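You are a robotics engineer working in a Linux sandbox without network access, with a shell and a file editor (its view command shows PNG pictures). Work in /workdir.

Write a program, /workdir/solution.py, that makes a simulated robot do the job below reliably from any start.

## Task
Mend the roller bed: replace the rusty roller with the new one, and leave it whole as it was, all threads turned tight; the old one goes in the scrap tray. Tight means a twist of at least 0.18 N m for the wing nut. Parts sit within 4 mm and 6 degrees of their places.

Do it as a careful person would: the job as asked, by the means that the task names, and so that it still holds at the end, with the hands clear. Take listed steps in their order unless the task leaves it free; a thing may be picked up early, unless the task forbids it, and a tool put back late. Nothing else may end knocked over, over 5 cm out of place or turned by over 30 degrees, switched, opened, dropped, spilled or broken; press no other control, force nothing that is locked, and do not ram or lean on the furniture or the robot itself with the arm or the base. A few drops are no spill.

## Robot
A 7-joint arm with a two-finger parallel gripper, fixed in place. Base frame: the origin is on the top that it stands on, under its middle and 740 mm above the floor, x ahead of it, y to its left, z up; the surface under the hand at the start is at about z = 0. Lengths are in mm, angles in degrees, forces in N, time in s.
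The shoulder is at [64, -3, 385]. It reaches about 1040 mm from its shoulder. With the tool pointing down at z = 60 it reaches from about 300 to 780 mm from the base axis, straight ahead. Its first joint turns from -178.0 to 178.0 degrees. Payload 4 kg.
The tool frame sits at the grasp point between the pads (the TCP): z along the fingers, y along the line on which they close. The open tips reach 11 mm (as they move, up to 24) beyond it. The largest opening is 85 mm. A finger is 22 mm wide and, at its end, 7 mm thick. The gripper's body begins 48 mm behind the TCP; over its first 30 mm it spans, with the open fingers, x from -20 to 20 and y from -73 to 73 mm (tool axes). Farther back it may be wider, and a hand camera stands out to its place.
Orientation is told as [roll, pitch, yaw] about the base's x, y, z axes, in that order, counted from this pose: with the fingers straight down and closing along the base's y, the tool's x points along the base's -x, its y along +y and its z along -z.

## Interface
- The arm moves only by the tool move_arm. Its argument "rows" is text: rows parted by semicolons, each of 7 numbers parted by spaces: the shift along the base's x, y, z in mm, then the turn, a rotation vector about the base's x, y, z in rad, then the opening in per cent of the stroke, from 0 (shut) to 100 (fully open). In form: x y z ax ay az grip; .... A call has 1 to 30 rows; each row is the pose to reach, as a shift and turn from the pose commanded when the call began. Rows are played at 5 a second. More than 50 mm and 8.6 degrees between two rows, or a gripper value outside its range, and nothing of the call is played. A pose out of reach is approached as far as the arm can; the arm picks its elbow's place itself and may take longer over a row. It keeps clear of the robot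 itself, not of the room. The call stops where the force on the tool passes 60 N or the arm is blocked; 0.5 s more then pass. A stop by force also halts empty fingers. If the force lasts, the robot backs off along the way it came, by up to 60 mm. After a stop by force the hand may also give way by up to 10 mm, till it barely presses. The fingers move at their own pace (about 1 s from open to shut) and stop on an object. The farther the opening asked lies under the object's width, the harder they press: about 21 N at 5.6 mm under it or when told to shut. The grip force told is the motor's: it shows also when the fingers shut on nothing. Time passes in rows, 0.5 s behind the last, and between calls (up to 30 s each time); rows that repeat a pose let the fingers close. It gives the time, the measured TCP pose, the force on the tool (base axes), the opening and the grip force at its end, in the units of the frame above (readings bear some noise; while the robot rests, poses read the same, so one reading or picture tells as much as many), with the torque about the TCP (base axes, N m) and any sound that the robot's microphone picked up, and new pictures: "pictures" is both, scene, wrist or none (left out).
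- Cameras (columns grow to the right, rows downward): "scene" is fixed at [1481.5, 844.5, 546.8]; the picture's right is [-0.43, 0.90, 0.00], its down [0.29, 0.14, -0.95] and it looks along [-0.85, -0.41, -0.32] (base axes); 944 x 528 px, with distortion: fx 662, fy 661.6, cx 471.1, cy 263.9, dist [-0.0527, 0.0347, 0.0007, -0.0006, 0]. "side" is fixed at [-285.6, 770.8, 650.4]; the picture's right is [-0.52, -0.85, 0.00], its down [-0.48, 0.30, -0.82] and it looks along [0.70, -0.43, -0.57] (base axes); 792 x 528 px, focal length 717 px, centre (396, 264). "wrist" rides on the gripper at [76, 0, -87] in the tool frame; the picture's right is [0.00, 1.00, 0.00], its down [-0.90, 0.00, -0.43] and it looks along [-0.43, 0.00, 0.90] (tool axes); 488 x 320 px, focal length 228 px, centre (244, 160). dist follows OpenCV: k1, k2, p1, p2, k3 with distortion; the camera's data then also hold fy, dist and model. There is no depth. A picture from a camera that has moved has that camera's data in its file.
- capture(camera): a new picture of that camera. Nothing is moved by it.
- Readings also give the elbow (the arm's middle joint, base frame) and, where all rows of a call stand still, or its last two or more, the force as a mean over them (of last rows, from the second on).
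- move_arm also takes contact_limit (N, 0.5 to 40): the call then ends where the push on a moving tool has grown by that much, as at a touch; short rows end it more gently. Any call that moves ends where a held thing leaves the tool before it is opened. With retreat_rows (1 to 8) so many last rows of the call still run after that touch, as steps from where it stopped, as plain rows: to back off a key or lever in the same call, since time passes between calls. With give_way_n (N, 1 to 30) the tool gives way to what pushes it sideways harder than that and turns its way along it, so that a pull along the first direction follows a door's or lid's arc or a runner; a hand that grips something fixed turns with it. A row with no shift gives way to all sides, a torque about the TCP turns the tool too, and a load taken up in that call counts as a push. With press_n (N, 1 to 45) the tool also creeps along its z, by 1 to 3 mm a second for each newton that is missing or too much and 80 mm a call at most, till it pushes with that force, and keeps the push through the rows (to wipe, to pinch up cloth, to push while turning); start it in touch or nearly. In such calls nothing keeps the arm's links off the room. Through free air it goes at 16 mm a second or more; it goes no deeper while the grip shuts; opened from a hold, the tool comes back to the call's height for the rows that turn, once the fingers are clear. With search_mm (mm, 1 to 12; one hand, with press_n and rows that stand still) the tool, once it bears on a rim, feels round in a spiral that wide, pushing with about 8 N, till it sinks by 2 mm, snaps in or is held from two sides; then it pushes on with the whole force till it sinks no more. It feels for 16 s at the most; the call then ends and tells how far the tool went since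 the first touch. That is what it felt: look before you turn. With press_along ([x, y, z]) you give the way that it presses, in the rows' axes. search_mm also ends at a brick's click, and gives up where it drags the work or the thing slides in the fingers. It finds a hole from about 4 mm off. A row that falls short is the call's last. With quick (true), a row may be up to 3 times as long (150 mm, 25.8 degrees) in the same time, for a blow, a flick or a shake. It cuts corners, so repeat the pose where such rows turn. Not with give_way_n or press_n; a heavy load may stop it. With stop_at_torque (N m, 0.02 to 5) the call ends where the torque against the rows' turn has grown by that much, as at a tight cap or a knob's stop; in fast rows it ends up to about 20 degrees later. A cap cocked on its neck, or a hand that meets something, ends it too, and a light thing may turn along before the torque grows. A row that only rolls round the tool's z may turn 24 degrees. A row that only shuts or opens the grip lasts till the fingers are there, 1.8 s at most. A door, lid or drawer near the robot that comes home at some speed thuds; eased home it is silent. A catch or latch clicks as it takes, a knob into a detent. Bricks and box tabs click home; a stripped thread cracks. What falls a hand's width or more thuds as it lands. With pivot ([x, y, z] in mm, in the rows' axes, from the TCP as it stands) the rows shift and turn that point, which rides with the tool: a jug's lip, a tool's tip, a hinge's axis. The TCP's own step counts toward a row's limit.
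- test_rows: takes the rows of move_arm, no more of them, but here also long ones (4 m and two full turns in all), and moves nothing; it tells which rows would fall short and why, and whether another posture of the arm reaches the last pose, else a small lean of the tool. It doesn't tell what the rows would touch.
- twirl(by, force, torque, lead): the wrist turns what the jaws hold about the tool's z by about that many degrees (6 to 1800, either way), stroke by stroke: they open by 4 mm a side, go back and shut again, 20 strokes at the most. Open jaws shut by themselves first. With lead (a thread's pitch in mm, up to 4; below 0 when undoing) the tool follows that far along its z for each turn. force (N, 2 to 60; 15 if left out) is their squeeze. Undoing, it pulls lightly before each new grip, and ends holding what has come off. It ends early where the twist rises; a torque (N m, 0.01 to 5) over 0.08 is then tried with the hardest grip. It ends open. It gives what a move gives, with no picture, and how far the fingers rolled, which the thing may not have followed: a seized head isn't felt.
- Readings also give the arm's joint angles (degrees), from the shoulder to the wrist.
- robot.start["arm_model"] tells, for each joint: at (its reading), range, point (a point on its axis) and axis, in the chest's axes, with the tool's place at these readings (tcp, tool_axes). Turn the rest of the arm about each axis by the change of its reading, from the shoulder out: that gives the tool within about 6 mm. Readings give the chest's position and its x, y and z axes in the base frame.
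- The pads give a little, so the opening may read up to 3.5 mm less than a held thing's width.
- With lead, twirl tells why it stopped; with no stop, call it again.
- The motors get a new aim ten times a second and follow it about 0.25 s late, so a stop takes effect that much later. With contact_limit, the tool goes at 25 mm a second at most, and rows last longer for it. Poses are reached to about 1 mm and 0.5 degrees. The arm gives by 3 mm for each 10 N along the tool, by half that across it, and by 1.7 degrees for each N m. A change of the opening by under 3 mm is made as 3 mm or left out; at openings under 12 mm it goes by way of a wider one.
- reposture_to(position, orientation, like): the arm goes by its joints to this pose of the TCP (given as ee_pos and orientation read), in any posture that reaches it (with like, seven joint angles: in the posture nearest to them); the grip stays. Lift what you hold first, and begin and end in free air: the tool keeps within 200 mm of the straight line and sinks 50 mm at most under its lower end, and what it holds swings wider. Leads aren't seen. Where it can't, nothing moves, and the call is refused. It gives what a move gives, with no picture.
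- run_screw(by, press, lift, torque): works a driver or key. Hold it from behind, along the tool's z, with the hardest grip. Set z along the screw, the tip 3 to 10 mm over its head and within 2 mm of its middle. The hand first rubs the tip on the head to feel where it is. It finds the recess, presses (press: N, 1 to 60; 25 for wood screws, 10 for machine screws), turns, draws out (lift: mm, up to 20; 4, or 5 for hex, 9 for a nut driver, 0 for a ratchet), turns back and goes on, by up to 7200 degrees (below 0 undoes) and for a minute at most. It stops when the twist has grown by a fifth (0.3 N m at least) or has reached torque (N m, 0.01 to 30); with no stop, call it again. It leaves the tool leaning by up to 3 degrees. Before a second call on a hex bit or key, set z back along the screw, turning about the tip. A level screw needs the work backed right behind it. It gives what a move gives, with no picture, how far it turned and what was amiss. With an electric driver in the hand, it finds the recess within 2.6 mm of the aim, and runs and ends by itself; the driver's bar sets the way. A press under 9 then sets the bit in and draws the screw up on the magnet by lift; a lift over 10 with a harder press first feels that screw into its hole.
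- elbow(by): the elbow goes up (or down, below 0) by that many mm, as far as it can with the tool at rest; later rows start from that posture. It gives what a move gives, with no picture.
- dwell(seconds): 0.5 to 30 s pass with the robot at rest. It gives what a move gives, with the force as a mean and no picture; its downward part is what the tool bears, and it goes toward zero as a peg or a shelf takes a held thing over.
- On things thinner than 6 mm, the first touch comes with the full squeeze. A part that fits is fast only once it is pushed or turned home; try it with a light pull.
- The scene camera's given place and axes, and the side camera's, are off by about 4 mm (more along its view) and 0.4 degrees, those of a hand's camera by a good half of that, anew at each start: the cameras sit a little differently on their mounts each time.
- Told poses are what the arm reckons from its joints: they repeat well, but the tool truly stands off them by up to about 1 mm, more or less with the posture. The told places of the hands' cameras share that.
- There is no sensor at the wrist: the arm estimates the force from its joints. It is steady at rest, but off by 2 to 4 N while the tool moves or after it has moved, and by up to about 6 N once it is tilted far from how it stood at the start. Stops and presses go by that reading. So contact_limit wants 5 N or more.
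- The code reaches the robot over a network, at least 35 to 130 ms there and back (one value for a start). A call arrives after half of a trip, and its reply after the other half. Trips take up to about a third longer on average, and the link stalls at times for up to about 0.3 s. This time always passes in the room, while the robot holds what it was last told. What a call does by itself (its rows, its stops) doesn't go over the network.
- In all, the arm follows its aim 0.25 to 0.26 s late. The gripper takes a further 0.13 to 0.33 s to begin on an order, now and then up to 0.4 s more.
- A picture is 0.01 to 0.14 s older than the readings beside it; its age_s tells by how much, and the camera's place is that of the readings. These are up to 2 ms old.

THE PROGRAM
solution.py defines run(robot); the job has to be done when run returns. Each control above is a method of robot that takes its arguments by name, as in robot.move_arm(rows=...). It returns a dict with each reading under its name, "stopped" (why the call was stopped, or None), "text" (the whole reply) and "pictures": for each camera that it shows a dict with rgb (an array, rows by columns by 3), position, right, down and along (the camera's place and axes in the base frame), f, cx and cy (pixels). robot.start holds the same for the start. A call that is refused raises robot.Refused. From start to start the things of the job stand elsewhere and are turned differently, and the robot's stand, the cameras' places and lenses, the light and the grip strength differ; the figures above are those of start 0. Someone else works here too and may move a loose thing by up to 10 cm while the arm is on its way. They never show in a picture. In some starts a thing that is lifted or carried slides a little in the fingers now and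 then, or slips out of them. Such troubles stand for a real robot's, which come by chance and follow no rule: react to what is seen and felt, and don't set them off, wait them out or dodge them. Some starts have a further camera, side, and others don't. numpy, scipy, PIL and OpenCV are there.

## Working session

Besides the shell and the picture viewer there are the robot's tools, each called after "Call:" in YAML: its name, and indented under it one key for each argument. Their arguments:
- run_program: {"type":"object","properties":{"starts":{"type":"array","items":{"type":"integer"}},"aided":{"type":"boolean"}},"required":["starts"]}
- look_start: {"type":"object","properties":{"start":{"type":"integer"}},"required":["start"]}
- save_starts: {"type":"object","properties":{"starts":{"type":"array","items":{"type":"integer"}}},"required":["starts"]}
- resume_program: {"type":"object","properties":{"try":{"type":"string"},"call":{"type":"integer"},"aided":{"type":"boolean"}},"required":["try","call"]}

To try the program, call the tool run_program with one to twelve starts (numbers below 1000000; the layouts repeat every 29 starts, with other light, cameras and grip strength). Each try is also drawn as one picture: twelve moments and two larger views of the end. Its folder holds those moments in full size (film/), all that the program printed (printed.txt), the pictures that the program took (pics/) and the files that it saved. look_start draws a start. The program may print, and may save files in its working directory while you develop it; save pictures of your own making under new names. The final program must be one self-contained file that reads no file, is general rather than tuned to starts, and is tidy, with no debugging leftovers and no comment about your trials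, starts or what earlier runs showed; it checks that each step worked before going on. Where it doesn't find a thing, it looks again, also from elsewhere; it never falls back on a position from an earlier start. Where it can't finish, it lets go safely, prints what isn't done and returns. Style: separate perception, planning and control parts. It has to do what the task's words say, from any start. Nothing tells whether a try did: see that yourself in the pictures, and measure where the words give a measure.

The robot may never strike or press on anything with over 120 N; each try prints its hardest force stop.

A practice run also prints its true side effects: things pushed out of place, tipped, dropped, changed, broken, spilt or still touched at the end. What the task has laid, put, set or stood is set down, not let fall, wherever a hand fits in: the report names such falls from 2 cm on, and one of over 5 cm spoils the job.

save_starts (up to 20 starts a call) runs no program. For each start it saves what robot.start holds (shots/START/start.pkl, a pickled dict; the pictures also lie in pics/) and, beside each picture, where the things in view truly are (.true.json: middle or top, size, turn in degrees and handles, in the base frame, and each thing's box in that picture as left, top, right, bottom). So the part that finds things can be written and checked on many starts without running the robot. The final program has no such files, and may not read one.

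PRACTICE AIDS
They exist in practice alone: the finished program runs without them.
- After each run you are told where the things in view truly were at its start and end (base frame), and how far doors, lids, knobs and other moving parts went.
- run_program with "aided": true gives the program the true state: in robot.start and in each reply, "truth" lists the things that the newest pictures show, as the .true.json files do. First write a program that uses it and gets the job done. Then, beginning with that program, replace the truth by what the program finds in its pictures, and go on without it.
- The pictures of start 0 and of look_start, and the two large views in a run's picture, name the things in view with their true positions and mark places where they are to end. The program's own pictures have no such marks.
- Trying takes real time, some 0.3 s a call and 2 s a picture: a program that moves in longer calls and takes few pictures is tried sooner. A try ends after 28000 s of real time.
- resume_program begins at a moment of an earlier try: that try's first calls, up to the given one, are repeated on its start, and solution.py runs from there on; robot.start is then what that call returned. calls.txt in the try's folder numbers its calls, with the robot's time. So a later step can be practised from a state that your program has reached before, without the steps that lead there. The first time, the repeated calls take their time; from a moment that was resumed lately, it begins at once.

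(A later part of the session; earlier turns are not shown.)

```bash
cd /workdir; cat src/20_plan.py src/30_control.py
```

```text
# ======================================================================================
# Planning: reach, room and paths
# ======================================================================================

TOOL_DOWN = np.diag([-1.0, 1.0, -1.0])
SHOULDER, WRIST_TO_TCP = np.array([60.0, 0.0, 385.0]), 309.5
LEAST_REACH, EASY_REACH, MOST_REACH, MOST_WRIST_ANGLE = 262.0, 700.0, 722.0, 135.0
HOVER = 45.0


def bearing(point):
    return float(np.degrees(np.arctan2(point[1] - SHOULDER[1], point[0] - SHOULDER[0])))


def hand_down(point, heading):
    """The tool pointing down, with its camera side toward `heading`."""
    return Pose(point, turn("z", heading + 180) @ TOOL_DOWN)


def wrist_angle(tool):
    """About how far the last joint stands from the middle of its range."""
    return wrap(tool.yaw - bearing(tool.p))


def strain(tool):
    """How hard a pose is for the arm: 0 if easy, infinite if it is out of reach."""
    wrist = tool((0, 0, -WRIST_TO_TCP))
    reach, angle = np.linalg.norm(wrist - SHOULDER), abs(wrist_angle(tool))
    least = LEAST_REACH + (40 if 75 < bearing(wrist) < 135 else 0)
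    if np.hypot(*(wrist - SHOULDER)[:2]) < least or reach > MOST_REACH or angle > MOST_WRIST_ANGLE:
        return np.inf
    return 0.5 * max(0.0, reach - EASY_REACH) + 0.3 * max(0.0, least + 40 - reach) + 0.5 * max(0.0, angle - 100)


class Solids:
    """Boxes, stacked for quick tests."""

    def __init__(self, boxes):
        self.centres = np.array([box.frame((box.low + box.high) / 2) for box in boxes])
        self.axes = np.array([box.frame.R for box in boxes])
        self.halves = np.array([(box.high - box.low) / 2 for box in boxes])

    def gap(self, pose, fixed):
        """The least gap between these boxes, riding on a pose, and fixed ones; below 0 if they meet."""
        axes = pose.R @ self.axes
        apart = fixed.centres - pose(self.centres)[:, None]
        cosines = np.abs(axes.transpose(0, 2, 1)[:, None] @ fixed.axes)
        own = np.abs(apart @ axes) - self.halves[:, None] - np.einsum("mfab,fb->mfa", cosines, fixed.halves)
        other = (np.abs(np.einsum("mfi,fib->mfb", apart, fixed.axes)) - fixed.halves
                 - np.einsum("mfab,ma->mfb", cosines, self.halves))
        return float(np.maximum(own.max(-1), other.max(-1)).min())


class World:
    """What is known of the work place."""

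    def __init__(self):
        self.bed = self.bench = None
        self.fixed, self.things, self.blocked = list(STAND_BOXES), [], []

    def boxes(self, *without):
        return self.fixed + [box for thing in self.things if thing not in without for box in thing.boxes]

    def obstacles(self, *without):
        """All that the hand has to keep clear of, the bench top included."""
        return Solids(self.boxes(*without) + [Box.standing(4000, 4000, 0, foot=-100)])


def line(start, end, step=30.0):
    """Poses along a straight move."""
    count = int(max(1, np.ceil(start.distance(end) / step), np.ceil(start.angle(end) / 7)))
    return [start.toward(end, k / count) for k in range(1, count + 1)]


def arc(start, end, step=30.0):
    """Poses along a move around the shoulder that turns the wrist the way its range allows."""
    swing = wrap(bearing(end.p) - bearing(start.p))
    spin = swing + wrist_angle(end) - wrist_angle(start)

    def swung(pose, around, about):
        return Pose(SHOULDER + turn("z", around) @ (pose.p - SHOULDER), turn("z", about) @ pose.R)

    rest = swung(end, -swing, -spin)
    radius = max(np.linalg.norm((pose.p - SHOULDER)[:2]) for pose in (start, end))
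    length = np.hypot(start.distance(rest), np.radians(swing) * radius)
    count = int(max(1, np.ceil(length / step), np.ceil((abs(spin) + start.angle(rest)) / 7)))
    return [swung(start.toward(rest, t), swing * t, spin * t) for t in np.arange(1, count + 1) / count]


def plan_route(start, end, riding, obstacles):
    """The legs of the lowest free way from one pose to another: up, across and down."""
    riding, best = Solids(riding), (-np.inf, None)
    for height in np.arange(max(start.p[2], end.p[2]), 460, 10):
        above_start, above_end = start.at_height(height), end.at_height(height)
        across = arc(above_start, above_end, 12)
        wanted = min(10.0, riding.gap(start, obstacles), riding.gap(end, obstacles)) - 0.5
        spare = min(riding.gap(pose, obstacles) for pose in across) - wanted
        best = max(best, (spare, (above_start, above_end)), key=lambda option: option[0])
        if spare >= 0:
            break
    if best[0] < -5:
        raise Trouble("there is no free way for the hand")
    above_start, above_end = best[1]
    legs = [(start, line(start, above_start)), (above_start, arc(above_start, above_end)), (above_end, line(above_end, end))]
    return [poses for begin, poses in legs if not begin.near(poses[-1], 0.2, 0.1)]


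def cheapest(options, extra):
    """Of (cost, option) pairs, the one whose cost with the dearer test `extra` is least; (inf, None) if none will do."""
    best, least = None, np.inf
    for cost, option in sorted(options, key=lambda pair: pair[0]):
        if cost >= least:
            break
        cost += extra(option)
        if cost < least:
            best, least = option, cost
    return least, best


def tightness(gap, least, easy):
    """The cost of a gap: 0 from `easy` on, infinite below `least`."""
    return np.inf if gap < least else 4.0 * max(0.0, easy - gap)


def plan_look(point, distance, heading, riding, obstacles):
    """A pose from which the hand camera sees a point, with its camera side as near `heading` as may be."""
    options, riding = [], Solids(riding)
    outward = turn("z", bearing(point))
    for spin, lean, more in itertools.product(range(-180, 180, 30), (0, -12, 12, -24, -36), (0, 40, 80, 130, 200)):
        axes = outward @ turn("y", lean) @ outward.T @ hand_down(point, heading + spin).R
        tool = Pose(point, axes).backed(distance + more)
        options.append((0.2 * abs(spin) + 2 * abs(lean) + 0.5 * more + strain(tool), tool))
    return cheapest(options, lambda tool: tightness(riding.gap(tool, obstacles), 12, 12))[1]


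# ======================================================================================
# Planning: grips and places
# ======================================================================================

@dataclass
class Grip:
    """A way to take a thing: its pose, turned as its symmetry allows, and its pose in the tool's frame."""
    pose: Pose
    hold: Pose
    opening: float

    @property
    def tool(self):
        return self.pose @ self.hold.inverse()


def usual_hold(kind, along=0.0, higher=0.0, pitch=0.0):
    return hand_down(np.add(kind.grip, (along, 0, higher)), 0).turned("y", pitch).inverse()


def usual_opening(kind):
    return kind.width + (14 if kind.round else 18)


def alike(kind, pose):
    """(cost, pose) for the poses in which a thing looks the same."""
    rolls = range(-39, 40, 3) if kind.round else [0]
    return [(1.5 * abs(roll) + flip / 18, pose.turned("z", flip).turned("x", roll)) for flip in (0, 180) for roll in rolls]


def level(kind, pose):
    """A roller's pose with its frame turned upright about its axis."""
    return pose.turned("x", -np.degrees(np.arctan2(pose.R[2, 1], pose.R[2, 2]))) if kind.round else pose


def hand_cost(tool, opening, obstacles):
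    """The cost of bringing the open hand to a pose along its axis."""
    hand = Solids(hand_boxes(opening))
    room = min(hand.gap(tool.backed(back), obstacles) + 0.1 * back for back in (0, 15, 30, HOVER))
    return tightness(room, 1.0, 5.0)


def plan_grip(world, thing, onward):
    """The best free grip of a thing, or None. `onward(hold)` is the cost of what is to follow."""
    kind, obstacles, options, later = thing.kind, world.obstacles(thing), [], {}
    shifts = [0] if thing.seated else {NUT: [0], GUIDE: [0, 25, -25, 50], BRIDGE: [0, 20, -32, -52]}.get(kind, range(0, 49, 12))
    for along, higher, pitch in itertools.product(shifts, (0, 5) if kind.round else (0,), (0, -10, 10, -20, 20)):
        hold = usual_hold(kind, along, higher, pitch)
        tool = hold.inverse()
        for cost, pose in alike(kind, thing.pose):
            cost += abs(along) * (1 if kind.round else 4) + 2 * higher + 2.5 * abs(pitch)
            cost += strain(pose @ tool) + strain((pose @ tool).backed(HOVER))
            options += [(cost + 2 * less, Grip(pose, hold, usual_opening(kind) - less)) for less in (0, 4, 8)]

    def extra(grip):
        cost = hand_cost(grip.tool, grip.opening, obstacles)
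        if cost < np.inf and grip.hold not in later:
            later[grip.hold] = min(300.0, onward(grip.hold))
        return cost + later.get(grip.hold, 0.0)

    return cheapest(options, extra)[1]


def plan_setting(world, thing, hold, goal):
    """The cost and the pose, alike to `goal`, in which a held thing is best set down."""
    obstacles, tool = world.obstacles(thing), hold.inverse()
    options = [(cost + strain(pose @ tool) + strain((pose @ tool).raised(70)), pose) for cost, pose in alike(thing.kind, goal)]
    return cheapest(options, lambda pose: hand_cost(pose @ tool, thing.kind.width + 10, obstacles))


def plan_parking(world, thing, near):
    """A free place on the bench for a thing that leaves room for the others and for the hand at each."""
    kind, bench = thing.kind, world.bench
    others = [other for other in world.things if other is not thing]
    waiting = [box for other in others if other.parking for box in moved(other.kind.boxes, other.parking)]
    hands = [box for other in others if other.kind.width for pose in (other.pose, other.parking) if pose
             for box in moved(finger_boxes(usual_opening(other.kind)), pose @ usual_hold(other.kind).inverse())]
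    boxes = world.boxes(*([] if thing.seated else [thing])) + waiting + world.blocked
    room = bench.room_map(boxes + moved([Box.standing(GUIDE_SIZE[0], 2 * RAIL_Y, RAIL_TOP)], world.bed))
    edge = bench.distance_map(bench.top)

    centres = disc(world.bed.p, 460, 8)
    centres = centres[(read(room, bench.cells(centres)) > 15) & (read(edge, bench.cells(centres)) > 20)]
    poses = with_yaws(centres, near.yaw + np.arange(-90, 90, 30 if kind is NUT else 7.5))
    half = np.max([box.high for box in kind.boxes], 0)
    spine = bench.cells(placed(poses, grid(np.linspace(-1, 1, 13) * (half[0] - half[1] / 2), [0], [0])))
    spare_room, spare_edge = (read(distances, spine).min(1) - half[1] for distances in (room, edge))
    bare = read(bench.bare.astype(np.float32), spine).mean(1)
    costs = (np.linalg.norm(poses[:, :2] - near.p[:2], axis=1) + 0.6 * np.abs(poses[:, 2] - near.yaw)
             + 4 * np.maximum(0, 32 - spare_room) + 4 * np.maximum(0, 50 - spare_edge) + 400 * (1 - bare))
    fit = (spare_room > 7) & (spare_edge > 12) & (bare > 0.6)

    obstacles, hands, body = Solids(boxes), Solids(hands), Solids(kind.boxes)
    hand, hold = Solids(hand_boxes(usual_opening(kind))), usual_hold(kind).inverse()

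    def extra(row):
        pose = Pose.flat(*row, kind.lying_z)
        tools = [(strain(tool) + strain(tool.raised(130)), tool) for tool in (pose @ hold, pose.turned("z", 180) @ hold)]
        cost, tool = min(tools, key=lambda pair: pair[0])
        if cost == np.inf or body.gap(pose, hands) < 5:
            return np.inf
        return 2 * cost + tightness(hand.gap(tool, obstacles), 6, 20)

    _, best = cheapest(zip(costs[fit], poses[fit]), extra)
    if best is None:
        raise Trouble(f"there is no free place for the {kind.name}")
    return Pose.flat(*best, kind.lying_z)


def plan_scrapping(world, roller, hold, tray):
    """The cost and the pose in which a held roller is let go in the tray, as low as the leaning hand allows."""
    hand, body, tool = Solids(hand_boxes(roller.kind.width + 8)), Solids(ROLLER_BOXES), hold.inverse()
    obstacles, walls = world.obstacles(roller), Solids(tray.boxes[:4])
    options = []
    for along, across in itertools.product((0, -8, 8, -16, 16), range(-32, 33, 8)):
        for cost, pose in alike(roller.kind, tray.pose @ Pose((along, across, TRAY_FLOOR + ROLLER_RADIUS))):
            cost += abs(along) + 0.5 * abs(across) + strain(pose @ tool) + strain((pose @ tool).raised(HOVER))
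            if cost < np.inf:
                cost += tightness(body.gap(level(roller.kind, pose), walls), 5, 12)
                options += [(cost + 4 * lift, pose.raised(lift)) for lift in range(0, 18, 2)]
    return cheapest(options, lambda pose: tightness(hand.gap(pose @ tool, obstacles), 1.5, 3))


# ======================================================================================
# Control
# ======================================================================================

def tool_pose(reading):
    R = Rotation.from_euler("xyz", reading["orientation"], degrees=True).as_matrix()
    return Pose(reading["ee_pos"], R @ TOOL_DOWN)


class Arm:
    """Moves the tool to poses in the base frame. `pose` is where it is, `aim` where it was told to be."""

    STROKE, MOST_ROWS = 85.0, 30
    STILL = (np.zeros(3), np.zeros(3))

    def __init__(self, robot):
        self.robot, self.mount = robot, np.zeros(6)
        self.note(robot.start)
        self.aim, self.samples = self.pose, 1
        self.opening = min(self.width, self.STROKE)

    def note(self, reading):
        self.reading, self.pose = reading, tool_pose(reading)
        self.width, self.twist = reading["gripper_width"], reading["wrist_torque"][2]

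    def play(self, steps, **options):
        """One call; steps are (shift, rotation vector) from the aim. True if the last one was reached."""
        grip = float(np.clip(100 * self.opening / self.STROKE, 0, 100))
        rows = ";".join(" ".join(f"{v:.4f}" for v in (*shift, *spin, grip)) for shift, spin in steps)
        self.note(self.robot.move_arm(rows=rows, **options))
        shift, spin = steps[-1]
        goal = Pose(self.aim.p + shift, Rotation.from_rotvec(spin).as_matrix() @ self.aim.R)
        stopped = self.reading["stopped"]
        if not stopped and goal.near(self.pose, 10, 5):
            self.aim = goal
            return True
        if "row's line" in (stopped or "") and np.any(shift):
            self.aim = self.aim.toward(goal, np.dot(self.pose.p - self.aim.p, shift) / np.dot(shift, shift))
        else:
            self.aim, self.samples = self.pose, 1
        return False

    def settle(self):
        """After a move through free air: let the measured pose correct what is known of the aim."""
        self.samples = min(self.samples + 1, 6)
        self.aim = self.aim.toward(self.pose, 1 / self.samples)

    def follow(self, poses, **options):
        """Pass through closely spaced poses. True if the last one was reached."""
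        poses = list(poses)
        while poses:
            steps = []
            while poses and len(steps) < self.MOST_ROWS and (not steps or self.aim.angle(poses[0]) < 170):
                pose = poses.pop(0)
                steps.append((pose.p - self.aim.p, Rotation.from_matrix(pose.R @ self.aim.R.T).as_rotvec()))
            if not self.play(steps, **options):
                return False
        return True

    def move(self, target):
        return self.follow(line(self.aim, target))

    def feel(self, target, force):
        """Move straight and slowly, stopping at a push of this force. True if the target was reached."""
        return self.follow(line(self.aim, target), contact_limit=force)

    def roll(self, degrees, rise=0.0, step=20.0, **options):
        """Turn the upright tool about its axis, anticlockwise from above. True if it got all the way."""
        count = int(np.ceil(abs(degrees) / step))
        return self.play([(np.array([0, 0, rise * t]), np.array([0, 0, np.radians(degrees * t)]))
                          for t in np.arange(1, count + 1) / count], **options)

    def set_opening(self, opening):
        """Drive the fingers to an opening and wait till they rest; returns their width."""
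        self.opening = opening
        for _ in range(3):
            before = self.width
            self.play([self.STILL])
            if abs(self.width - opening) < 3.5 or abs(self.width - before) < 0.3 or (opening == 0 and self.gripping):
                break
        return self.width

    @property
    def gripping(self):
        return self.reading["grip_force"] > 12

    def look(self):
        """What the hand camera sees past the fingers."""
        self.play([self.STILL], pictures="wrist")
        return View(self.reading["pictures"]["wrist"], self.mount).without(moved(finger_boxes(self.width), self.pose))

    def fixed_views(self):
        """New pictures of the cameras in the room."""
        return [View(self.robot.capture(camera=name)["pictures"][name]) for name in self.robot.start["pictures"] if name != "wrist"]
```

```bash
cd /workdir; cat src/40_hand.py src/45_nuts.py
```

```text
# ======================================================================================
# Skills: looking, taking and putting
# ======================================================================================

class Worker:
    """Handles things with the arm, checks each step and keeps the world up to date."""

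    OVERVIEW_Z = 370.0
    TOUCH, PUSH = 8.0, 12.0
    NUDGES = [(0, 0, 0), (0, 0, 0), (0.9, 0, 0), (-0.9, 0, 0), (0, 0.9, 0), (0, -0.9, 0), (0, 0, 0.5), (0, 0, -0.5),
              (1.8, 0, 0), (-1.8, 0, 0), (0, 1.8, 0), (0, -1.8, 0)]

    def __init__(self, arm, world):
        self.arm, self.world = arm, world
        self.held = self.hold = None

    # ---- moving and looking ----

    def riding(self):
        return hand_boxes(self.arm.width) + (moved(self.held.kind.boxes, self.hold) if self.held else [])

    def check_hold(self):
        """Raise Dropped if the fingers have lost what they held."""
        if self.held and self.arm.width < self.held.kind.width - 5:
            thing, self.held = self.held, None
            below = level(thing.kind, self.arm.pose @ self.hold)
            thing.pose = Pose.flat(*below.p[:2], below.yaw, thing.kind.lying_z)
            raise Dropped(f"the {thing.kind.name} slipped out of the fingers")

    def travel(self, target):
        for leg in plan_route(self.arm.aim, target, self.riding(), self.world.obstacles(self.held)):
            arrived = self.arm.follow(leg)
            self.check_hold()
            if not arrived:
                raise Trouble(f"the hand did not get through ({self.arm.reading['stopped']})")
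            self.arm.settle()

    def feel(self, target, force):
        arrived = self.arm.feel(target, force)
        self.check_hold()
        return arrived

    def look_for(self, thing):
        """A view in which all else that is known is left out."""
        boxes = self.world.boxes(thing, self.held) + (moved(self.held.kind.boxes, self.arm.pose @ self.hold) if self.held else [])
        view = self.arm.look()
        self.check_hold()
        beside = [box for box in boxes if box.points()[:, 2].max() > thing.pose.p[2] + 8]
        return view.without(beside)

    def look_from(self, point, distance, heading, thing):
        tool = plan_look(point, distance, heading, self.riding(), self.world.obstacles(self.held))
        if tool is None:
            return None
        self.travel(tool)
        return self.look_for(thing)

    def locate(self, thing):
        """Find a thing that is not where it was: from above that place, from higher up, then from all around."""
        last = thing.pose
        looks = [(last.p, 190, 170), (last.p, 330, 300)]
        looks += [(self.world.bed(offset), 300, 240) for offset in grid((-260, 0, 260), (-130, 190), [0])]
        for point, distance, radius in looks:
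            view = self.look_from(point, distance, self.arm.aim.yaw, thing)
            found = view and search([view], thing.kind, point, radius)
            if not found:
                continue
            thing.pose = found.turned("z", 180) if abs(wrap(found.yaw - last.yaw)) > 90 else found
            second = self.look_from(found.p, 130, self.arm.aim.yaw + 60, thing)
            found = recheck([view, second], thing.kind, thing.pose) if second else thing.pose
            if found:
                thing.pose = found
                return
            thing.pose = last
        raise Trouble(f"the {thing.kind.name} is nowhere to be seen")

    def inspect(self):
        """See how the held thing lies in the fingers now. False if that is not clear."""
        view = self.arm.look()
        self.check_hold()
        hold = find_in_hand(view, self.arm.pose, self.held.kind, self.hold)
        if hold:
            self.hold = hold
        return hold is not None

    # ---- taking ----

    def still_there(self, thing, grip, distance):
        """Look at a thing that is about to be taken, and correct the grip if it lies nearly as expected."""
        if thing.seated:
            return True
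        seen = recheck([self.look_for(thing)], thing.kind, grip.pose)
        if seen is None or not seen.near(grip.pose, distance, 15 if thing.kind is NUT else 4):
            return False
        grip.pose, thing.pose = seen, level(thing.kind, seen)
        return True

    def take(self, thing, onward):
        """Grip a thing and lift it clear. `onward(hold)` is the cost of what is to follow."""
        for _ in range(5):
            grip = plan_grip(self.world, thing, onward)
            if grip is None:
                raise Trouble(f"the hand cannot get at the {thing.kind.name}")
            self.arm.set_opening(grip.opening)
            self.travel(grip.tool.backed(HOVER))
            if self.still_there(thing, grip, 7):
                self.arm.move(grip.tool.backed(HOVER - 10))
                self.arm.feel(grip.tool, self.PUSH)
                if self.arm.pose.distance(grip.tool) < 3.5 and self.still_there(thing, grip, 4):
                    if abs(self.arm.set_opening(0) - thing.kind.width) < 3:
                        self.held, self.hold = thing, self.arm.pose.inverse() @ grip.pose
                        self.lift()
                        return
                    self.arm.set_opening(grip.opening)
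                self.arm.move(grip.tool.backed(HOVER))
            if not thing.seated:
                self.locate(thing)
        raise Trouble(f"the {thing.kind.name} could not be gripped")

    @staticmethod
    def entry_height(thing):
        """How far over its seat a part is free of the bed."""
        return 35.0 if thing.kind.round else STUD_TOP + 6 - thing.seat.p[2]

    def lift(self):
        thing, start = self.held, self.arm.aim
        height = self.entry_height(thing) if thing.seated else HOVER
        thing.pose = copy.copy(thing.pose)
        for x, y, _ in self.NUDGES:
            if self.feel(start.shifted((x, y, height)), 25):
                return
            self.arm.move(self.arm.aim.raised(-2))
        raise Trouble(f"the {thing.kind.name} is stuck")

    # ---- putting ----

    def let_go(self, spare=10.0):
        """Open the fingers a little and draw the hand back."""
        thing, self.held = self.held, None
        thing.pose = level(thing.kind, self.arm.pose @ self.hold)
        self.arm.set_opening(thing.kind.width + spare)
        self.arm.move(self.arm.aim.backed(HOVER))

    def hover_over(self, goal, height):
        """Bring the held thing over a goal; returns the pose, alike to the goal, that it is to take, or None."""
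        _, pose = plan_setting(self.world, self.held, self.hold, goal)
        if pose:
            self.travel((pose @ self.hold.inverse()).raised(height))
        return pose

    def park(self):
        """Set the held thing down on a free place of the bench."""
        thing = self.held
        self.inspect()
        for _ in range(4):
            thing.parking = thing.parking or plan_parking(self.world, thing, thing.pose)
            pose = self.hover_over(thing.parking, HOVER)
            if pose:
                self.inspect()
                tool = pose @ self.hold.inverse()
                self.arm.move(tool.raised(HOVER - 5))
                for _ in range(3):
                    if self.feel(tool.raised(-4), self.TOUCH) or self.arm.pose.p[2] < tool.p[2] + 1.5:
                        break
                self.inspect()
                if (self.arm.pose @ self.hold).p[2] < pose.p[2] + 5:
                    self.let_go()
                    thing.pose = Pose.flat(*thing.pose.p[:2], thing.pose.yaw, thing.kind.lying_z)
                    return
                self.arm.move(tool.raised(HOVER))
            self.world.blocked += moved(thing.kind.boxes, thing.parking)
            thing.parking = None
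        raise Trouble(f"the {thing.kind.name} could not be set down")

    def insert(self, goal, height):
        """Lower the held part from this height into a goal on the bed. True once it is there."""
        pose = self.inspect() and self.hover_over(goal, height)
        if not pose:
            return False
        above = height
        for x, y, yaw in self.NUDGES:
            if not self.inspect():
                break
            tool = (pose @ Pose.flat(x, y, yaw)) @ self.hold.inverse()
            self.feel(tool.raised(above), 25)
            self.feel(tool.raised(-4), self.PUSH)
            self.inspect()
            above = (self.arm.pose @ self.hold).p[2] - pose.p[2]
            if above < 2.5:
                return True
            above += 4
            self.feel(self.arm.aim.raised(4), 25)
        self.feel((pose @ self.hold.inverse()).raised(height), 25)
        return False

    def sits_well(self, thing):
        """Whether a part is seen to lie in its seat."""
        pose, quality = fit_edges([self.arm.look()], thing.kind.outline, thing.pose, (4, 4, 4, 0, 2, 2))
        seat = thing.seat.turned("z", 180) if abs(wrap(pose.yaw - thing.seat.yaw)) > 90 else thing.seat
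        return quality > 0.55 and level(thing.kind, pose).near(seat, 5 if thing.kind.round else 3.5, 3)


# ======================================================================================
# Skills: the wing nuts
# ======================================================================================

class NutTurner:
    """Turns a wing nut on its stud in half turns of the wrist, gripping the hub along the wings."""

    SWING, OPENING = 90.0, 50.0
    THREAD_ANGLE = 360 * (THREAD_TOP - BRIDGE_TOP) / PITCH
    AIMED_TWIST, LEAST_TWIST = 0.6, 0.35

    def __init__(self, worker, nut):
        self.worker, self.arm, self.nut = worker, worker.arm, nut

    def tool_at(self, angle, foot):
        """The tool at a wrist angle, on the nut with its foot at this height."""
        stud = self.nut.seat.p
        return hand_down((stud[0], stud[1], max(foot, stud[2]) + NUT.grip[2]), bearing(stud) + angle)

    def grip(self):
        if not 13 < self.arm.set_opening(0) < NUT_SIZE[0] + 3:
            raise Dropped("the wing nut is not between the fingers")

    def regrip(self, angle, foot):
        """Let go, turn the wrist back to an angle and take the nut again."""
        self.worker.held = None
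        self.arm.set_opening(self.OPENING)
        if self.arm.roll(angle - wrist_angle(self.arm.aim)):
            self.arm.settle()
        self.arm.move(self.tool_at(angle, foot))
        self.grip()

    def rises(self):
        """Whether the nut follows a light pull; if it does not, the hand goes back down."""
        aim, before = self.arm.aim, self.arm.pose.p[2]
        self.arm.move(aim.raised(3))
        if self.arm.pose.p[2] - before > 1.2:
            return True
        self.arm.move(aim)
        return False

    def undo(self):
        """Turn the nut off its thread and lift it off the stud."""
        arm, worker, foot = self.arm, self.worker, self.nut.seat.p[2]
        arm.set_opening(self.OPENING)
        worker.travel(self.tool_at(0, foot).raised(HOVER))
        wings = find_wings(arm.look(), self.nut.seat)
        angle = wrap(wings - bearing(self.nut.seat.p) + 10, 180) - 10
        worker.travel(self.tool_at(angle, foot).raised(HOVER))
        arm.feel(self.tool_at(angle, foot), worker.PUSH)
        if arm.pose.distance(self.tool_at(angle, foot)) > 3.5:
            raise Trouble("the fingers do not get down to the wing nut")
        self.grip()
        turned = 0.0
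        while turned < 2 * self.THREAD_ANGLE:
            stroke = self.SWING - angle
            if not arm.roll(stroke, PITCH * stroke / 360, step=20 if turned else 10, stop_at_torque=2.0):
                raise Trouble("the wing nut is seized")
            turned, angle = turned + stroke, -self.SWING
            foot = min(foot + PITCH * stroke / 360, THREAD_TOP)
            if turned > 0.7 * self.THREAD_ANGLE and self.rises() and self.lift_off(foot):
                return
            self.regrip(angle, foot)
        raise Trouble("the wing nut does not come off")

    def lift_off(self, foot):
        worker, aim = self.worker, self.arm.aim
        worker.held, worker.hold = self.nut, usual_hold(NUT)
        self.nut.pose = self.nut.seat.at_height(foot)
        if worker.feel(aim.at_height(STUD_TOP + 12 + NUT.grip[2]), worker.PUSH):
            return True
        self.arm.move(aim.raised(-3))
        return False

    def put_on(self):
        """Set the held nut on its stud and turn it till the thread has caught. False if it is still in the hand."""
        arm, worker = self.arm, self.worker
        goal = self.tool_at(self.SWING, THREAD_TOP) @ worker.hold
        if not worker.insert(Pose.flat(*self.nut.seat.p[:2], goal.yaw, THREAD_TOP), STUD_TOP + 8 - THREAD_TOP):
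            return False
        for attempt in range(3):
            if attempt:
                self.regrip(self.SWING, THREAD_TOP)
                arm.move(arm.aim.raised(-1.2))
                worker.held, worker.hold = self.nut, usual_hold(NUT)
            stud, start = (arm.aim @ worker.hold).p, arm.aim
            stroke = wrist_angle(start) + self.SWING
            arm.follow([Pose(stud + turn("z", -a) @ (start.p - stud) - (0, 0, PITCH * a / 360), turn("z", -a) @ start.R)
                        for a in np.linspace(0, stroke, 25)[1:]], stop_at_torque=0.6)
            worker.check_hold()
            if not self.rises():
                worker.held, self.nut.pose = None, self.nut.seat
                return True
            arm.move(arm.aim.raised(-3))
        worker.feel(arm.aim.raised(20), 25)
        return False

    def tighten(self):
        """Turn a nut that has caught down the thread till it is tight."""
        arm, turned = self.arm, 90.0
        while turned < 2 * self.THREAD_ANGLE:
            self.regrip(self.SWING, THREAD_TOP - PITCH * turned / 360)
            step = 20 if turned < 0.8 * self.THREAD_ANGLE else 8
            arm.roll(-2 * self.SWING, -PITCH / 2, step, stop_at_torque=0.45)
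            while arm.twist < self.AIMED_TWIST and wrist_angle(arm.aim) > 5 - self.SWING:
                arm.roll(-5, stop_at_torque=0.5)
            turned += self.SWING - wrist_angle(arm.aim)
            if arm.twist >= self.AIMED_TWIST:
                held_against = arm.twist
                arm.set_opening(self.OPENING)
                if held_against - arm.twist > self.LEAST_TWIST:
                    arm.move(arm.aim.raised(HOVER))
                    if turned < 0.7 * self.THREAD_ANGLE:
                        raise Trouble("the wing nut jams before it is down")
                    return
        raise Trouble("the wing nut does not get tight")
```

```bash
cd /workdir; cat src/50_job.py dev.py lib.py; ls runs
```

```text
# ======================================================================================
# The job
# ======================================================================================

class Job:
    def __init__(self, robot):
        self.arm, self.world = Arm(robot), World()
        self.worker = Worker(self.arm, self.world)
        self.nuts, self.guides = [], []
        self.bridge = self.rusty = self.new = self.tray = None

    # ---- taking stock ----

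    def overview(self, point, angle):
        """A view from high over a point, or None if the arm cannot get there."""
        arm = self.arm
        outward = unit((point - SHOULDER) * (1, 1, 0))
        radius = np.clip(np.linalg.norm((point - SHOULDER)[:2]), 330, 630)
        tool = hand_down(SHOULDER + radius * outward, bearing(point) + angle).at_height(Worker.OVERVIEW_Z)
        if not (arm.move(arm.aim.at_height(Worker.OVERVIEW_Z)) and arm.follow(arc(arm.aim, tool, 45))):
            return None
        arm.settle()
        return arm.look()

    def first_sight_of_bed(self):
        arm = self.arm
        views = [View(picture) for picture in arm.robot.start["pictures"].values()]
        for _ in range(2):
            places = [pose.p for pose in spot_bed(views)[:3]]
            places += [SHOULDER + turn("z", swing) @ (arm.aim.p - SHOULDER) for swing in (0, -25, 25)]
            for place in places:
                view = self.overview(place, 0)
                bed = view and find_bed(view)
                if bed:
                    return bed
            views = arm.fixed_views()
        raise Trouble("the roller bed is nowhere to be seen")

    def find_around_bed(self, views, kind, needed):
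        """A thing that stands around the bed; if it is needed and not in the views, look from other places."""
        bed, known = self.world.bed, self.world.boxes()
        pose = search([view.without(known) for view in views], kind, bed.p, 560 if kind is TRAY else 460)
        for offset in grid((-250, 250), (-100, 150), [0]) if needed else ():
            view = None if pose else self.overview(bed(offset), 0)
            pose = pose or (view and search([view.without(known)], kind, bed(offset), 330))
        if needed and not pose:
            raise Trouble(f"the {kind.name} is nowhere to be seen")
        return pose and Thing(kind, pose)

    def survey(self):
        """Find the bed and all around it, and plan where the parts that come off will wait."""
        arm, world = self.arm, self.world
        arm.set_opening(Arm.STROKE)
        bed = self.first_sight_of_bed()
        views = [view for view in (self.overview(bed.p, angle) for angle in (-95, 0, 95)) if view]
        bed, arm.mount = calibrate(views, bed)
        self.take_stock(views, bed)
        for nut, angle in zip(self.nuts, (70, -70)):
            self.worker.travel(hand_down(nut.pose.p + (0, 0, 60), bearing(nut.pose.p) + angle))
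            views.append(arm.look())
        bed, arm.mount = calibrate(views, bed)
        self.take_stock(views, bed)
        world.bench = Bench(views, bed)
        for thing in self.guides + [self.bridge] + self.nuts:
            thing.parking = plan_parking(world, thing, thing.pose)

    def take_stock(self, views, bed):
        def part(kind, x, y, yaw, z):
            seat = bed @ Pose.flat(x, y, yaw, z)
            return Thing(kind, seat, seat)

        world, slot = self.world, find_rusty_slot(views, bed)
        self.nuts = [part(NUT, 0, y, 0, BRIDGE_TOP) for y in (-RAIL_Y, RAIL_Y)]
        self.guides = [part(GUIDE, 0, y, 0, RAIL_TOP) for y in (-RAIL_Y, RAIL_Y)]
        self.bridge, self.rusty = part(BRIDGE, 0, 0, 90, GUIDE_TOP), part(RUSTY_ROLLER, slot, 0, 90, SLOT_Z)
        world.bed, world.things = bed, self.nuts + self.guides + [self.bridge, self.rusty]
        world.fixed = STAND_BOXES + moved(FRAME_BOXES, bed)
        world.fixed += [box for x in SLOTS_X if x != slot for box in part(NEW_ROLLER, x, 0, 90, SLOT_Z).boxes]
        found = {}
        for kind in (LEAFLET, TRAY, NEW_ROLLER, REST):
            found[kind] = self.find_around_bed(views, kind, needed=kind in (TRAY, NEW_ROLLER))
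            world.things += [found[kind]] if found[kind] else []
        self.tray, self.new = found[TRAY], found[NEW_ROLLER]
        self.new.seat = self.rusty.seat
        if not found[REST] and self.new.pose.p[2] > ROLLER_RADIUS + 4:
            world.things.append(Thing(REST, self.new.pose.at_height(0)))

    # ---- the steps ----

    def persist(self, thing, step):
        """Do a step till it has worked, finding the thing again whenever it slips out of the fingers."""
        for _ in range(6):
            try:
                if step(thing):
                    return
            except Dropped:
                self.arm.set_opening(usual_opening(thing.kind))
                self.arm.move(self.arm.aim.backed(HOVER))
                self.worker.locate(thing)
        raise Trouble(f"too many tries with the {thing.kind.name}")

    def setting_cost(self, thing, goal):
        return lambda hold: plan_setting(self.world, thing, hold, goal)[0]

    def remove(self, thing):
        if thing.kind is NUT and thing.seated:
            NutTurner(self.worker, thing).undo()
        elif thing.pose.near(thing.parking, 1e9, 1e9) and not thing.seated and thing.pose.p[2] < 5:
            return True
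        else:
            self.worker.take(thing, self.setting_cost(thing, thing.parking))
        self.worker.park()
        return True

    def scrap(self, roller):
        worker, world, tray = self.worker, self.world, self.tray
        if self.in_tray(roller.pose):
            return True
        worker.take(roller, lambda hold: plan_scrapping(world, roller, hold, tray)[0])
        for _ in range(4):
            worker.inspect()
            _, pose = plan_scrapping(world, roller, worker.hold, tray)
            if pose is None:
                raise Trouble("the scrap tray is out of reach")
            worker.travel((pose @ worker.hold.inverse()).raised(HOVER))
            seen = recheck([worker.look_for(tray)], TRAY, tray.pose)
            if seen and seen.near(tray.pose, 4, 2):
                worker.inspect()
                tool = pose @ worker.hold.inverse()
                worker.feel(tool, worker.TOUCH)
                if self.arm.pose.p[2] > tool.p[2] + 2:
                    worker.feel(tool, worker.TOUCH)
                if self.arm.pose.p[2] < tool.p[2] + 4:
                    worker.let_go(spare=8)
                    return self.in_tray(roller.pose)
                self.arm.move(tool.raised(HOVER))
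            if seen:
                tray.pose = seen
            else:
                worker.locate(tray)
        raise Trouble("the rusty roller could not be laid in the tray")

    def in_tray(self, pose):
        return bool(np.all(np.abs(self.tray.pose.local(pose.p)) < np.multiply(TRAY_SIZE, (0.5, 0.5, 1.2))))

    def fit(self, thing):
        worker = self.worker
        worker.take(thing, self.setting_cost(thing, thing.seat))
        if not worker.insert(thing.seat, worker.entry_height(thing)):
            worker.park()
            return False
        worker.let_go()
        if worker.sits_well(thing):
            thing.pose, thing.parking = thing.seat, None
        return thing.seated

    def fasten(self, nut):
        turner = NutTurner(self.worker, nut)
        self.worker.take(nut, lambda hold: 0.0)
        if not turner.put_on():
            self.worker.park()
            return False
        turner.tighten()
        nut.parking = None
        return True

    def steps(self):
        """What is to be done, in order: (in words, thing, step)."""
        return ([("take off a wing nut", nut, self.remove) for nut in self.nuts]
                + [("take off the bridge", self.bridge, self.remove)]
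                + [("take off a side guide", guide, self.remove) for guide in self.guides]
                + [("lay the rusty roller in the scrap tray", self.rusty, self.scrap),
                   ("fit the new roller", self.new, self.fit)]
                + [("put back a side guide", guide, self.fit) for guide in self.guides]
                + [("put back the bridge", self.bridge, self.fit)]
                + [("turn a wing nut on and tight", nut, self.fasten) for nut in self.nuts])

    def withdraw(self):
        """Set down what is held, open the fingers and take the hand up and clear."""
        arm, worker = self.arm, self.worker
        if worker.held:
            try:
                worker.park()
            except Trouble:
                arm.feel(arm.aim.at_height(NUT.grip[2]), worker.TOUCH)
        arm.set_opening(min(arm.width + 15, Arm.STROKE))
        arm.feel(arm.aim.backed(HOVER), 25)
        arm.move(arm.aim.at_height(max(arm.aim.p[2], 300)))

    def run(self):
        to_do = [("find the things and mend the bed",)]
        try:
            self.survey()
            to_do = self.steps()
            while to_do:
                self.persist(*to_do[0][1:])
                to_do.pop(0)
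        except (Trouble, self.arm.robot.Refused) as trouble:
            print(f"Stopped: {trouble}. Not done: " + "; ".join(step[0] for step in to_do) + ".")
        else:
            print("The roller bed is mended.")
        self.withdraw()


def run(robot):
    Job(robot).run()


# ---- development logging ----
import time as _time, pickle as _pickle, traceback as _tb
np.set_printoptions(precision=1, suppress=True, linewidth=220)
_L = open('log.txt', 'w'); _S = dict(depth=0, n=0, job=None, looks=[], ev=[])
def _log(*a): print('  ' * _S['depth'] + ' '.join(str(x) for x in a), file=_L, flush=True)
def _p(p):
    if p is None or p is False: return str(p)
    return '%s%s' % (p.p, Rotation.from_matrix(p.R).as_euler('xyz', degrees=True))
def _h(h): return 'None' if h is None else '%s%s' % (h.p, Rotation.from_matrix(TOOL_DOWN.T @ turn('z', 180) @ h.R).as_rotvec(degrees=True))
_note = Arm.note
def _note2(self, r):
    _note(self, r); _S['n'] += 1
    if _S['n'] > 1 and (r['stopped'] or r.get('sounds') or r.get('sound')):
        _log('#%d t%.0f' % (_S['n'] - 1, r['t']), self.pose.p, 'F', r['force'], 'Tz', self.twist, 'w', self.width, (r['stopped'] or '')[:110], r.get('sounds') or r.get('sound') or '')
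Arm.note = _note2
_look = Arm.look
def _look2(self):
    v = _look(self); w = _S['job'].worker
    _S['looks'].append(dict(n=_S['n'] - 1, pic={k: x for k, x in self.reading['pictures']['wrist'].items() if k != 'rgb'}, mount=self.mount, tool=(self.pose.p, self.pose.R), width=self.width,
        truth=self.reading.get('truth'), held=w.held and w.held.kind.name, hold=w.held and (w.hold.p, w.hold.R)))
    return v
Arm.look = _look2
def _true(kind, pose):
    T = _S['job'].arm.reading.get('truth') or []
    name = {'bridge': 'gauge bridge'}.get(kind.name, kind.name)
    T = [t for t in T if t['name'] == name]
    if not T or pose is None: return ''
    c = pose((0, 0, 0 if kind.round else kind.boxes[0].high[2] / 2))
    t = min(T, key=lambda t: np.linalg.norm(c - t['centre']))
    return 'ERR %s yaw %.1f tilt %s' % (c - t['centre'], wrap(pose.yaw - t['yaw'] - (0 if kind in (NUT, GUIDE) else 90), 180), t['tilt'])
def _wrap(cls, name, show=None):
    f = getattr(cls, name)
    def g(self, *a, **k):
        th = [x for x in a if isinstance(x, Thing)]
        _log('>', name, th[0].kind.name if th else '', '#%d' % (_S['n'] - 1)); _S['depth'] += 1
        if name in ('locate',): _S['ev'].append('locate %s #%d' % (th[0].kind.name, _S['n'] - 1))
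        try:
            r = f(self, *a, **k)
            if show: _log('=', show(self, r, *a))
            return r
        except Exception as e:
            _log('!', repr(e)); raise
        finally: _S['depth'] -= 1
    setattr(cls, name, g)
def _after(cls, name, show):
    f = getattr(cls, name)
    def g(self, *a, **k):
        r = f(self, *a, **k); _log(name, '#%d' % (_S['n'] - 1), show(self, r, *a)); return r
    setattr(cls, name, g)
_fit = fit_edges
def fit_edges(*a, **k):
    r = _fit(*a, **k); _S['q'] = r[1]; return r
_after(Worker, 'inspect', lambda s, r: '%s q%.2f %s %s' % (r, _S['q'], _h(s.hold), _true(s.held.kind, s.arm.pose @ s.hold)))
_after(Worker, 'still_there', lambda s, r, t, g, d: '%s q%.2f %s %s' % (r, _S['q'], _p(g.pose), _true(t.kind, g.pose)))
_after(Worker, 'sits_well', lambda s, r, t: '%s q%.2f %s' % (r, _S['q'], _true(t.kind, t.seat)))
_after(NutTurner, 'rises', lambda s, r: '%s %s' % (r, s.arm.pose.p))
_after(NutTurner, 'grip', lambda s, r: '%s w%s' % (s.arm.pose.p - s.nut.seat.p, s.arm.width))
for _n in ('take', 'park', 'let_go', 'lift'): _wrap(Worker, _n)
_wrap(Worker, 'insert', lambda s, r, *a: r)
_wrap(Worker, 'locate', lambda s, r, t: '%s %s' % (_p(t.pose), _true(t.kind, t.pose)))
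for _n in ('undo', 'put_on', 'tighten'): _wrap(NutTurner, _n, lambda s, r: r)
for _n in ('remove', 'scrap', 'fit', 'fasten'): _wrap(Job, _n, lambda s, r, t: r)
_wrap(Job, 'survey', lambda s, r: '%s mount %s\n' % (_p(s.world.bed), s.arm.mount) + '\n'.join('    %s %s -> %s' % (t.kind.name, _p(t.pose), _p(t.parking)) for t in s.world.things))
_ch = Worker.check_hold
def _ch2(self):
    try: _ch(self)
    except Dropped as e:
        _S['ev'].append('DROP %s #%d z%.0f' % (str(e)[4:16], _S['n'] - 1, self.arm.pose.p[2])); raise
Worker.check_hold = _ch2
def run(robot):
    _S['job'] = Job(robot)
    try: _S['job'].run()
    except Exception: print(_tb.format_exc()[-700:])
    print('; '.join(_S['ev']), 'calls', _S['n'], 't', _S['job'].arm.reading['t'])
    _pickle.dump(_S['looks'], open('looks.pkl', 'wb'))
import glob,pickle,numpy as np,cv2,time,util,mont
exec(''.join(open(f).read() for f in sorted(glob.glob('/workdir/src/*.py'))),globals())
def surveys():
    for f in sorted(glob.glob('/workdir/runs/01[34]_start*/survey.pkl')):
        yield int(f.split('start')[1].split('/')[0]),pickle.load(open(f,'rb'))
def tr(T,name): return [t for t in T if t['name']==name]
def draw(view,pose,outline,k=2,col=(0,0,255),im=None):
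    if im is None: im=cv2.resize(np.asarray(view.picture['rgb'])[...,::-1].copy(),None,fx=k,fy=k,interpolation=cv2.INTER_CUBIC)
    for e in outline(pose.local(view.camera.p)):
        for u in view.project(pose(e.points)):
            cv2.circle(im,tuple(np.round(((u+.5)*k-.5)*16).astype(int).tolist()),12,col,-1,cv2.LINE_AA,4)
    return im
def sview(d,mount=np.zeros(6)):
    T=tool_pose(d['reading'])
    return View(d['pic'],mount).without([b.moved(T) for b in finger_boxes(d['reading']['gripper_width'])])
import os
def fitted():
    if os.path.exists('/workdir/v/fitted.pkl'): F=pickle.load(open('/workdir/v/fitted.pkl','rb'))
    else: F={}
    for i,S in surveys():
        if i not in F:
            vs=[sview(d) for d in S['data']]
            r1,q1=fit_edges(vs[:1],bed_outline,spot_bed(vs[:1])[0],(10,10,0,0,0,5))
            p,q=fit_edges(vs,bed_outline,r1,(5,5,1,.2,.2,2),mount_slack=(2.5,2.5,2.5,.3,.3,.3))
            F[i]=(p.p,p.R,vs[0].mount); pickle.dump(F,open('/workdir/v/fitted.pkl','wb'))
        T=util.load(i)[1]+[t for d in S['data'] for t in d['truth']]; p=Pose(*F[i][:2])
        if p.local(tr(T,'rusty roller')[0]['centre'])[0]<0: p=p@Pose.flat(0,0,180)
        yield i,S,[sview(d,F[i][2]) for d in S['data']],p,T
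003_start0
004_start0
005_start0
006_start0
007_start0
008_start0
009_start0
010_start0
011_start0
012_start0
013_start19
013_start9
014_start10
014_start12
014_start15
014_start17
014_start2
014_start20
014_start21
014_start23
014_start24
014_start8
015_start0
```

```bash
cd /workdir; cut -c1-200 runs/015_start0/log.txt | grep -v "grip #" | head -150; ls runs/015_start0; ls runs/015_start0/pics | wc -l
```

```text
> survey  #0
  = [449.6 379.5   1. ][ 0.   0.  -0.1] mount [-0.3  0.5  7.2 -0.3 -0.1  0.1]
    wing nut [449.4 284.5 113. ][ 0.   0.  -0.1] -> [197.6 503.5   0. ][ 0.   0.  -0.1]
    wing nut [449.7 474.5 113. ][ 0.   0.  -0.1] -> [117.6 503.5   0. ][ 0.   0.  -0.1]
    side guide [449.4 284.5  55. ][ 0.   0.  -0.1] -> [413.6 191.5   0. ][ 0.   0.  -0.1]
    side guide [449.7 474.5  55. ][ 0.   0.  -0.1] -> [253.6 359.5   0. ][ 0.   0.  82.4]
    bridge [449.6 379.5  83. ][ 0.   0.  89.9] -> [709.6 207.5   0. ][0.  0.  7.4]
    rusty roller [417.6 379.6  48. ][ 0.   0.  89.9] -> None
    leaflet [524.6 147.    0.3][   0.     0.  -177.8] -> None
    scrap tray [127.3 301.8   0.7][ 0.   0.  91.9] -> None
    new roller [682.5 359.2  26.9][-0.   0.5 89.8] -> None
    roller rest [682.5 359.2   0. ][-0.   0.5 89.8] -> None
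> remove wing nut #18
  > undo  #18
    rises #68 False [449.9 284.7 144. ]
    rises #75 False [449.7 285.2 144.9]
    rises #82 False [449.8 284.9 145.6]
    rises #89 False [449.9 284.6 146.1]
    rises #95 True [449.6 284.5 149. ]
    = None
  > park  #96
    inspect #97 False q0.38 [ 0.  0. 26.][0. 0. 0.] ERR [0.3 0.1 0.8] yaw 23.4 tilt 0
    inspect #100 True q0.10 [ 0.7  0.2 26.1][-0.   0.1  3.2] ERR [1.5 0.  1.1] yaw 26.3 tilt 0
    #102 t191 [196.4 503.5  26.5] F [-0.6, -0.3, 1.6] Tz -0.02 w 15.7 stopped in row 2: the force on the tool changed by as much as was asked; the commanded pose now lies on the ro 
    inspect #103 True q0.17 [ 1.9  0.5 24.1][-0.   0.8  3.5] ERR [ 2.4 -1.   2.4] yaw 26.4 tilt 0
    > let_go  #103
  = True
> remove wing nut #105
  > undo  #105
    rises #155 False [449.8 475.  144.8]
    rises #162 False [450.1 474.9 145.5]
    rises #169 False [449.9 475.  146. ]
    rises #176 False [449.8 475.2 146.2]
    rises #182 True [449.8 474.5 149.5]
    = None
  > park  #183
    inspect #184 False q0.45 [ 0.  0. 26.][0. 0. 0.] ERR [0.2 0.2 0.4] yaw 23.4 tilt 1
    inspect #187 True q0.12 [-2.8  0.2 32.3][  1.4  -7.8 -20.1] ERR [-4.5  0.2 -5.1] yaw 3.6 tilt 1
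    inspect #190 True q0.80 [-1.3  0.7 29.3][  0.3   1.7 -22.4] ERR [-0.4 -1.5 -2.2] yaw 1.4 tilt 8
    > let_go  #190
  = True
> remove bridge #192
  > take bridge #192
    still_there #195 True q0.80 [449.6 379.5  83. ][ 0.   0.  89.9] ERR [-0.4 -0.5  1. ] yaw -0.1 tilt 0
    still_there #197 True q0.80 [449.6 379.5  83. ][ 0.   0.  89.9] ERR [-0.4 -0.5  1. ] yaw -0.1 tilt 0
    > lift  #198
  > park  #199
    inspect #200 True q0.00 [-15.3  -0.2  33.9][ 0.1 -0.6  0.1] ERR [-0.2  0.3 -0.3] yaw 0.0 tilt 0
    inspect #203 True q0.00 [-16.8   0.5  33. ][0.1 0.  0. ] ERR [-1.  -0.9 -0.2] yaw -0.5 tilt 0
    inspect #206 True q0.00 [-16.5   0.6  32.5][0.1 0.3 0.1] ERR [-0.2 -0.4  0.4] yaw -0.4 tilt 0
    > let_go  #206
  = True
> remove side guide #208
  > take side guide #208
    still_there #211 True q0.00 [449.4 284.5  55. ][ 0.   0.  -0.1] ERR [-0.6 -0.5  1. ] yaw -0.1 tilt 0
    still_there #213 True q0.00 [449.4 284.5  55. ][ 0.   0.  -0.1] ERR [-0.6 -0.5  1. ] yaw -0.1 tilt 0
    > lift  #214
  > park  #215
    inspect #216 True q0.47 [ 1.6  0.5 31.5][ 0.   0.2 -0.2] ERR [ 1.1 -0.6 -0.4] yaw -0.1 tilt 0
    inspect #219 True q0.50 [ 0.7  0.8 31.1][ 0.   0.2 -0.2] ERR [ 0.5 -0.9  0.2] yaw -0.1 tilt 0
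    #221 t399 [413.1 192.1  31.6] F [0.6, 0.5, -2.5] Tz 0.14 w 23.9 stopped in row 2: the force on the tool changed by as much as was asked; the commanded pose now lies on the ro 
    inspect #222 True q0.50 [ 0.7  0.4 31. ][ 0.   0.4 -0.1] ERR [ 0.9 -0.4  0.4] yaw -0.0 tilt 0
    > let_go  #222
  = True
> remove side guide #224
  > take side guide #224
    still_there #228 True q0.50 [449.7 474.5  55. ][ 0.   0.  -0.1] ERR [-0.3 -0.5  1. ] yaw -0.1 tilt 0
    still_there #230 True q0.50 [449.7 474.5  55. ][ 0.   0.  -0.1] ERR [-0.3 -0.5  1. ] yaw -0.1 tilt 0
    > lift  #231
  > park  #232
    inspect #233 True q0.81 [ 0.7  0.1 30.3][ 0.1  0.3 -0.1] ERR [ 0.3 -0.6  0.2] yaw -0.1 tilt 0
    inspect #236 True q0.50 [ 0.8 -0.1 29.8][ 0.1  0.3 -0. ] ERR [0.3 1.  1. ] yaw 0.3 tilt 0
    #238 t426 [253.2 358.5  30.5] F [0.4, -1.0, -2.3] Tz 0.13 w 23.9 stopped in row 2: the force on the tool changed by as much as was asked; the commanded pose now lies on the ro 
    inspect #239 True q0.50 [ 0.3 -0.3 30. ][ 0.1  0.4 -0. ] ERR [ 0.  -0.   0.7] yaw 0.3 tilt 0
    > let_go  #239
  = True
> scrap rusty roller #241
  > take rusty roller #241
    still_there #244 True q0.50 [417.6 379.6  48. ][ 0.   0.  89.9] ERR [-0.4 -0.4  1. ] yaw -0.1 tilt 0
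    still_there #246 True q0.50 [417.6 379.6  48. ][ 0.   0.  89.9] ERR [-0.4 -0.4  1. ] yaw -0.1 tilt 0
    > lift  #247
  inspect #249 True q0.91 [-3.8 -0.   9.8][-0.  -0.2 -0. ] ERR [ 0.4 -0.3  1.1] yaw 0.1 tilt 0
  > locate scrap tray #253
    ! Trouble('the scrap tray is nowhere to be seen')
  ! Trouble('the scrap tray is nowhere to be seen')
> park  #273
  inspect #274 False q0.15 [-3.8 -0.   9.8][-0.  -0.2 -0. ] ERR [ 0.  -0.2  1.1] yaw 4.5 tilt 24
  inspect #277 True q0.22 [-4.1 -0.  11.8][-0.   0.  -0.1] ERR [-0.2 -0.7  0.3] yaw -0.0 tilt 5
  #279 t491 [  5.2 395.1  30.9] F [0.9, -1.0, -2.4] Tz -0.07 w 37.6 stopped in row 2: the force on the tool changed by as much as was asked; the commanded pose now lies on the ro 
  inspect #280 True q0.13 [-3.8  0.  12.3][-0.  -0.4 -0. ] ERR [ 0.2 -0.6 -0.4] yaw 0.1 tilt 5
  > let_go  #280
calls.txt
film
film.png
log.txt
looks.pkl
pics
printed.txt
solution.py
78
```

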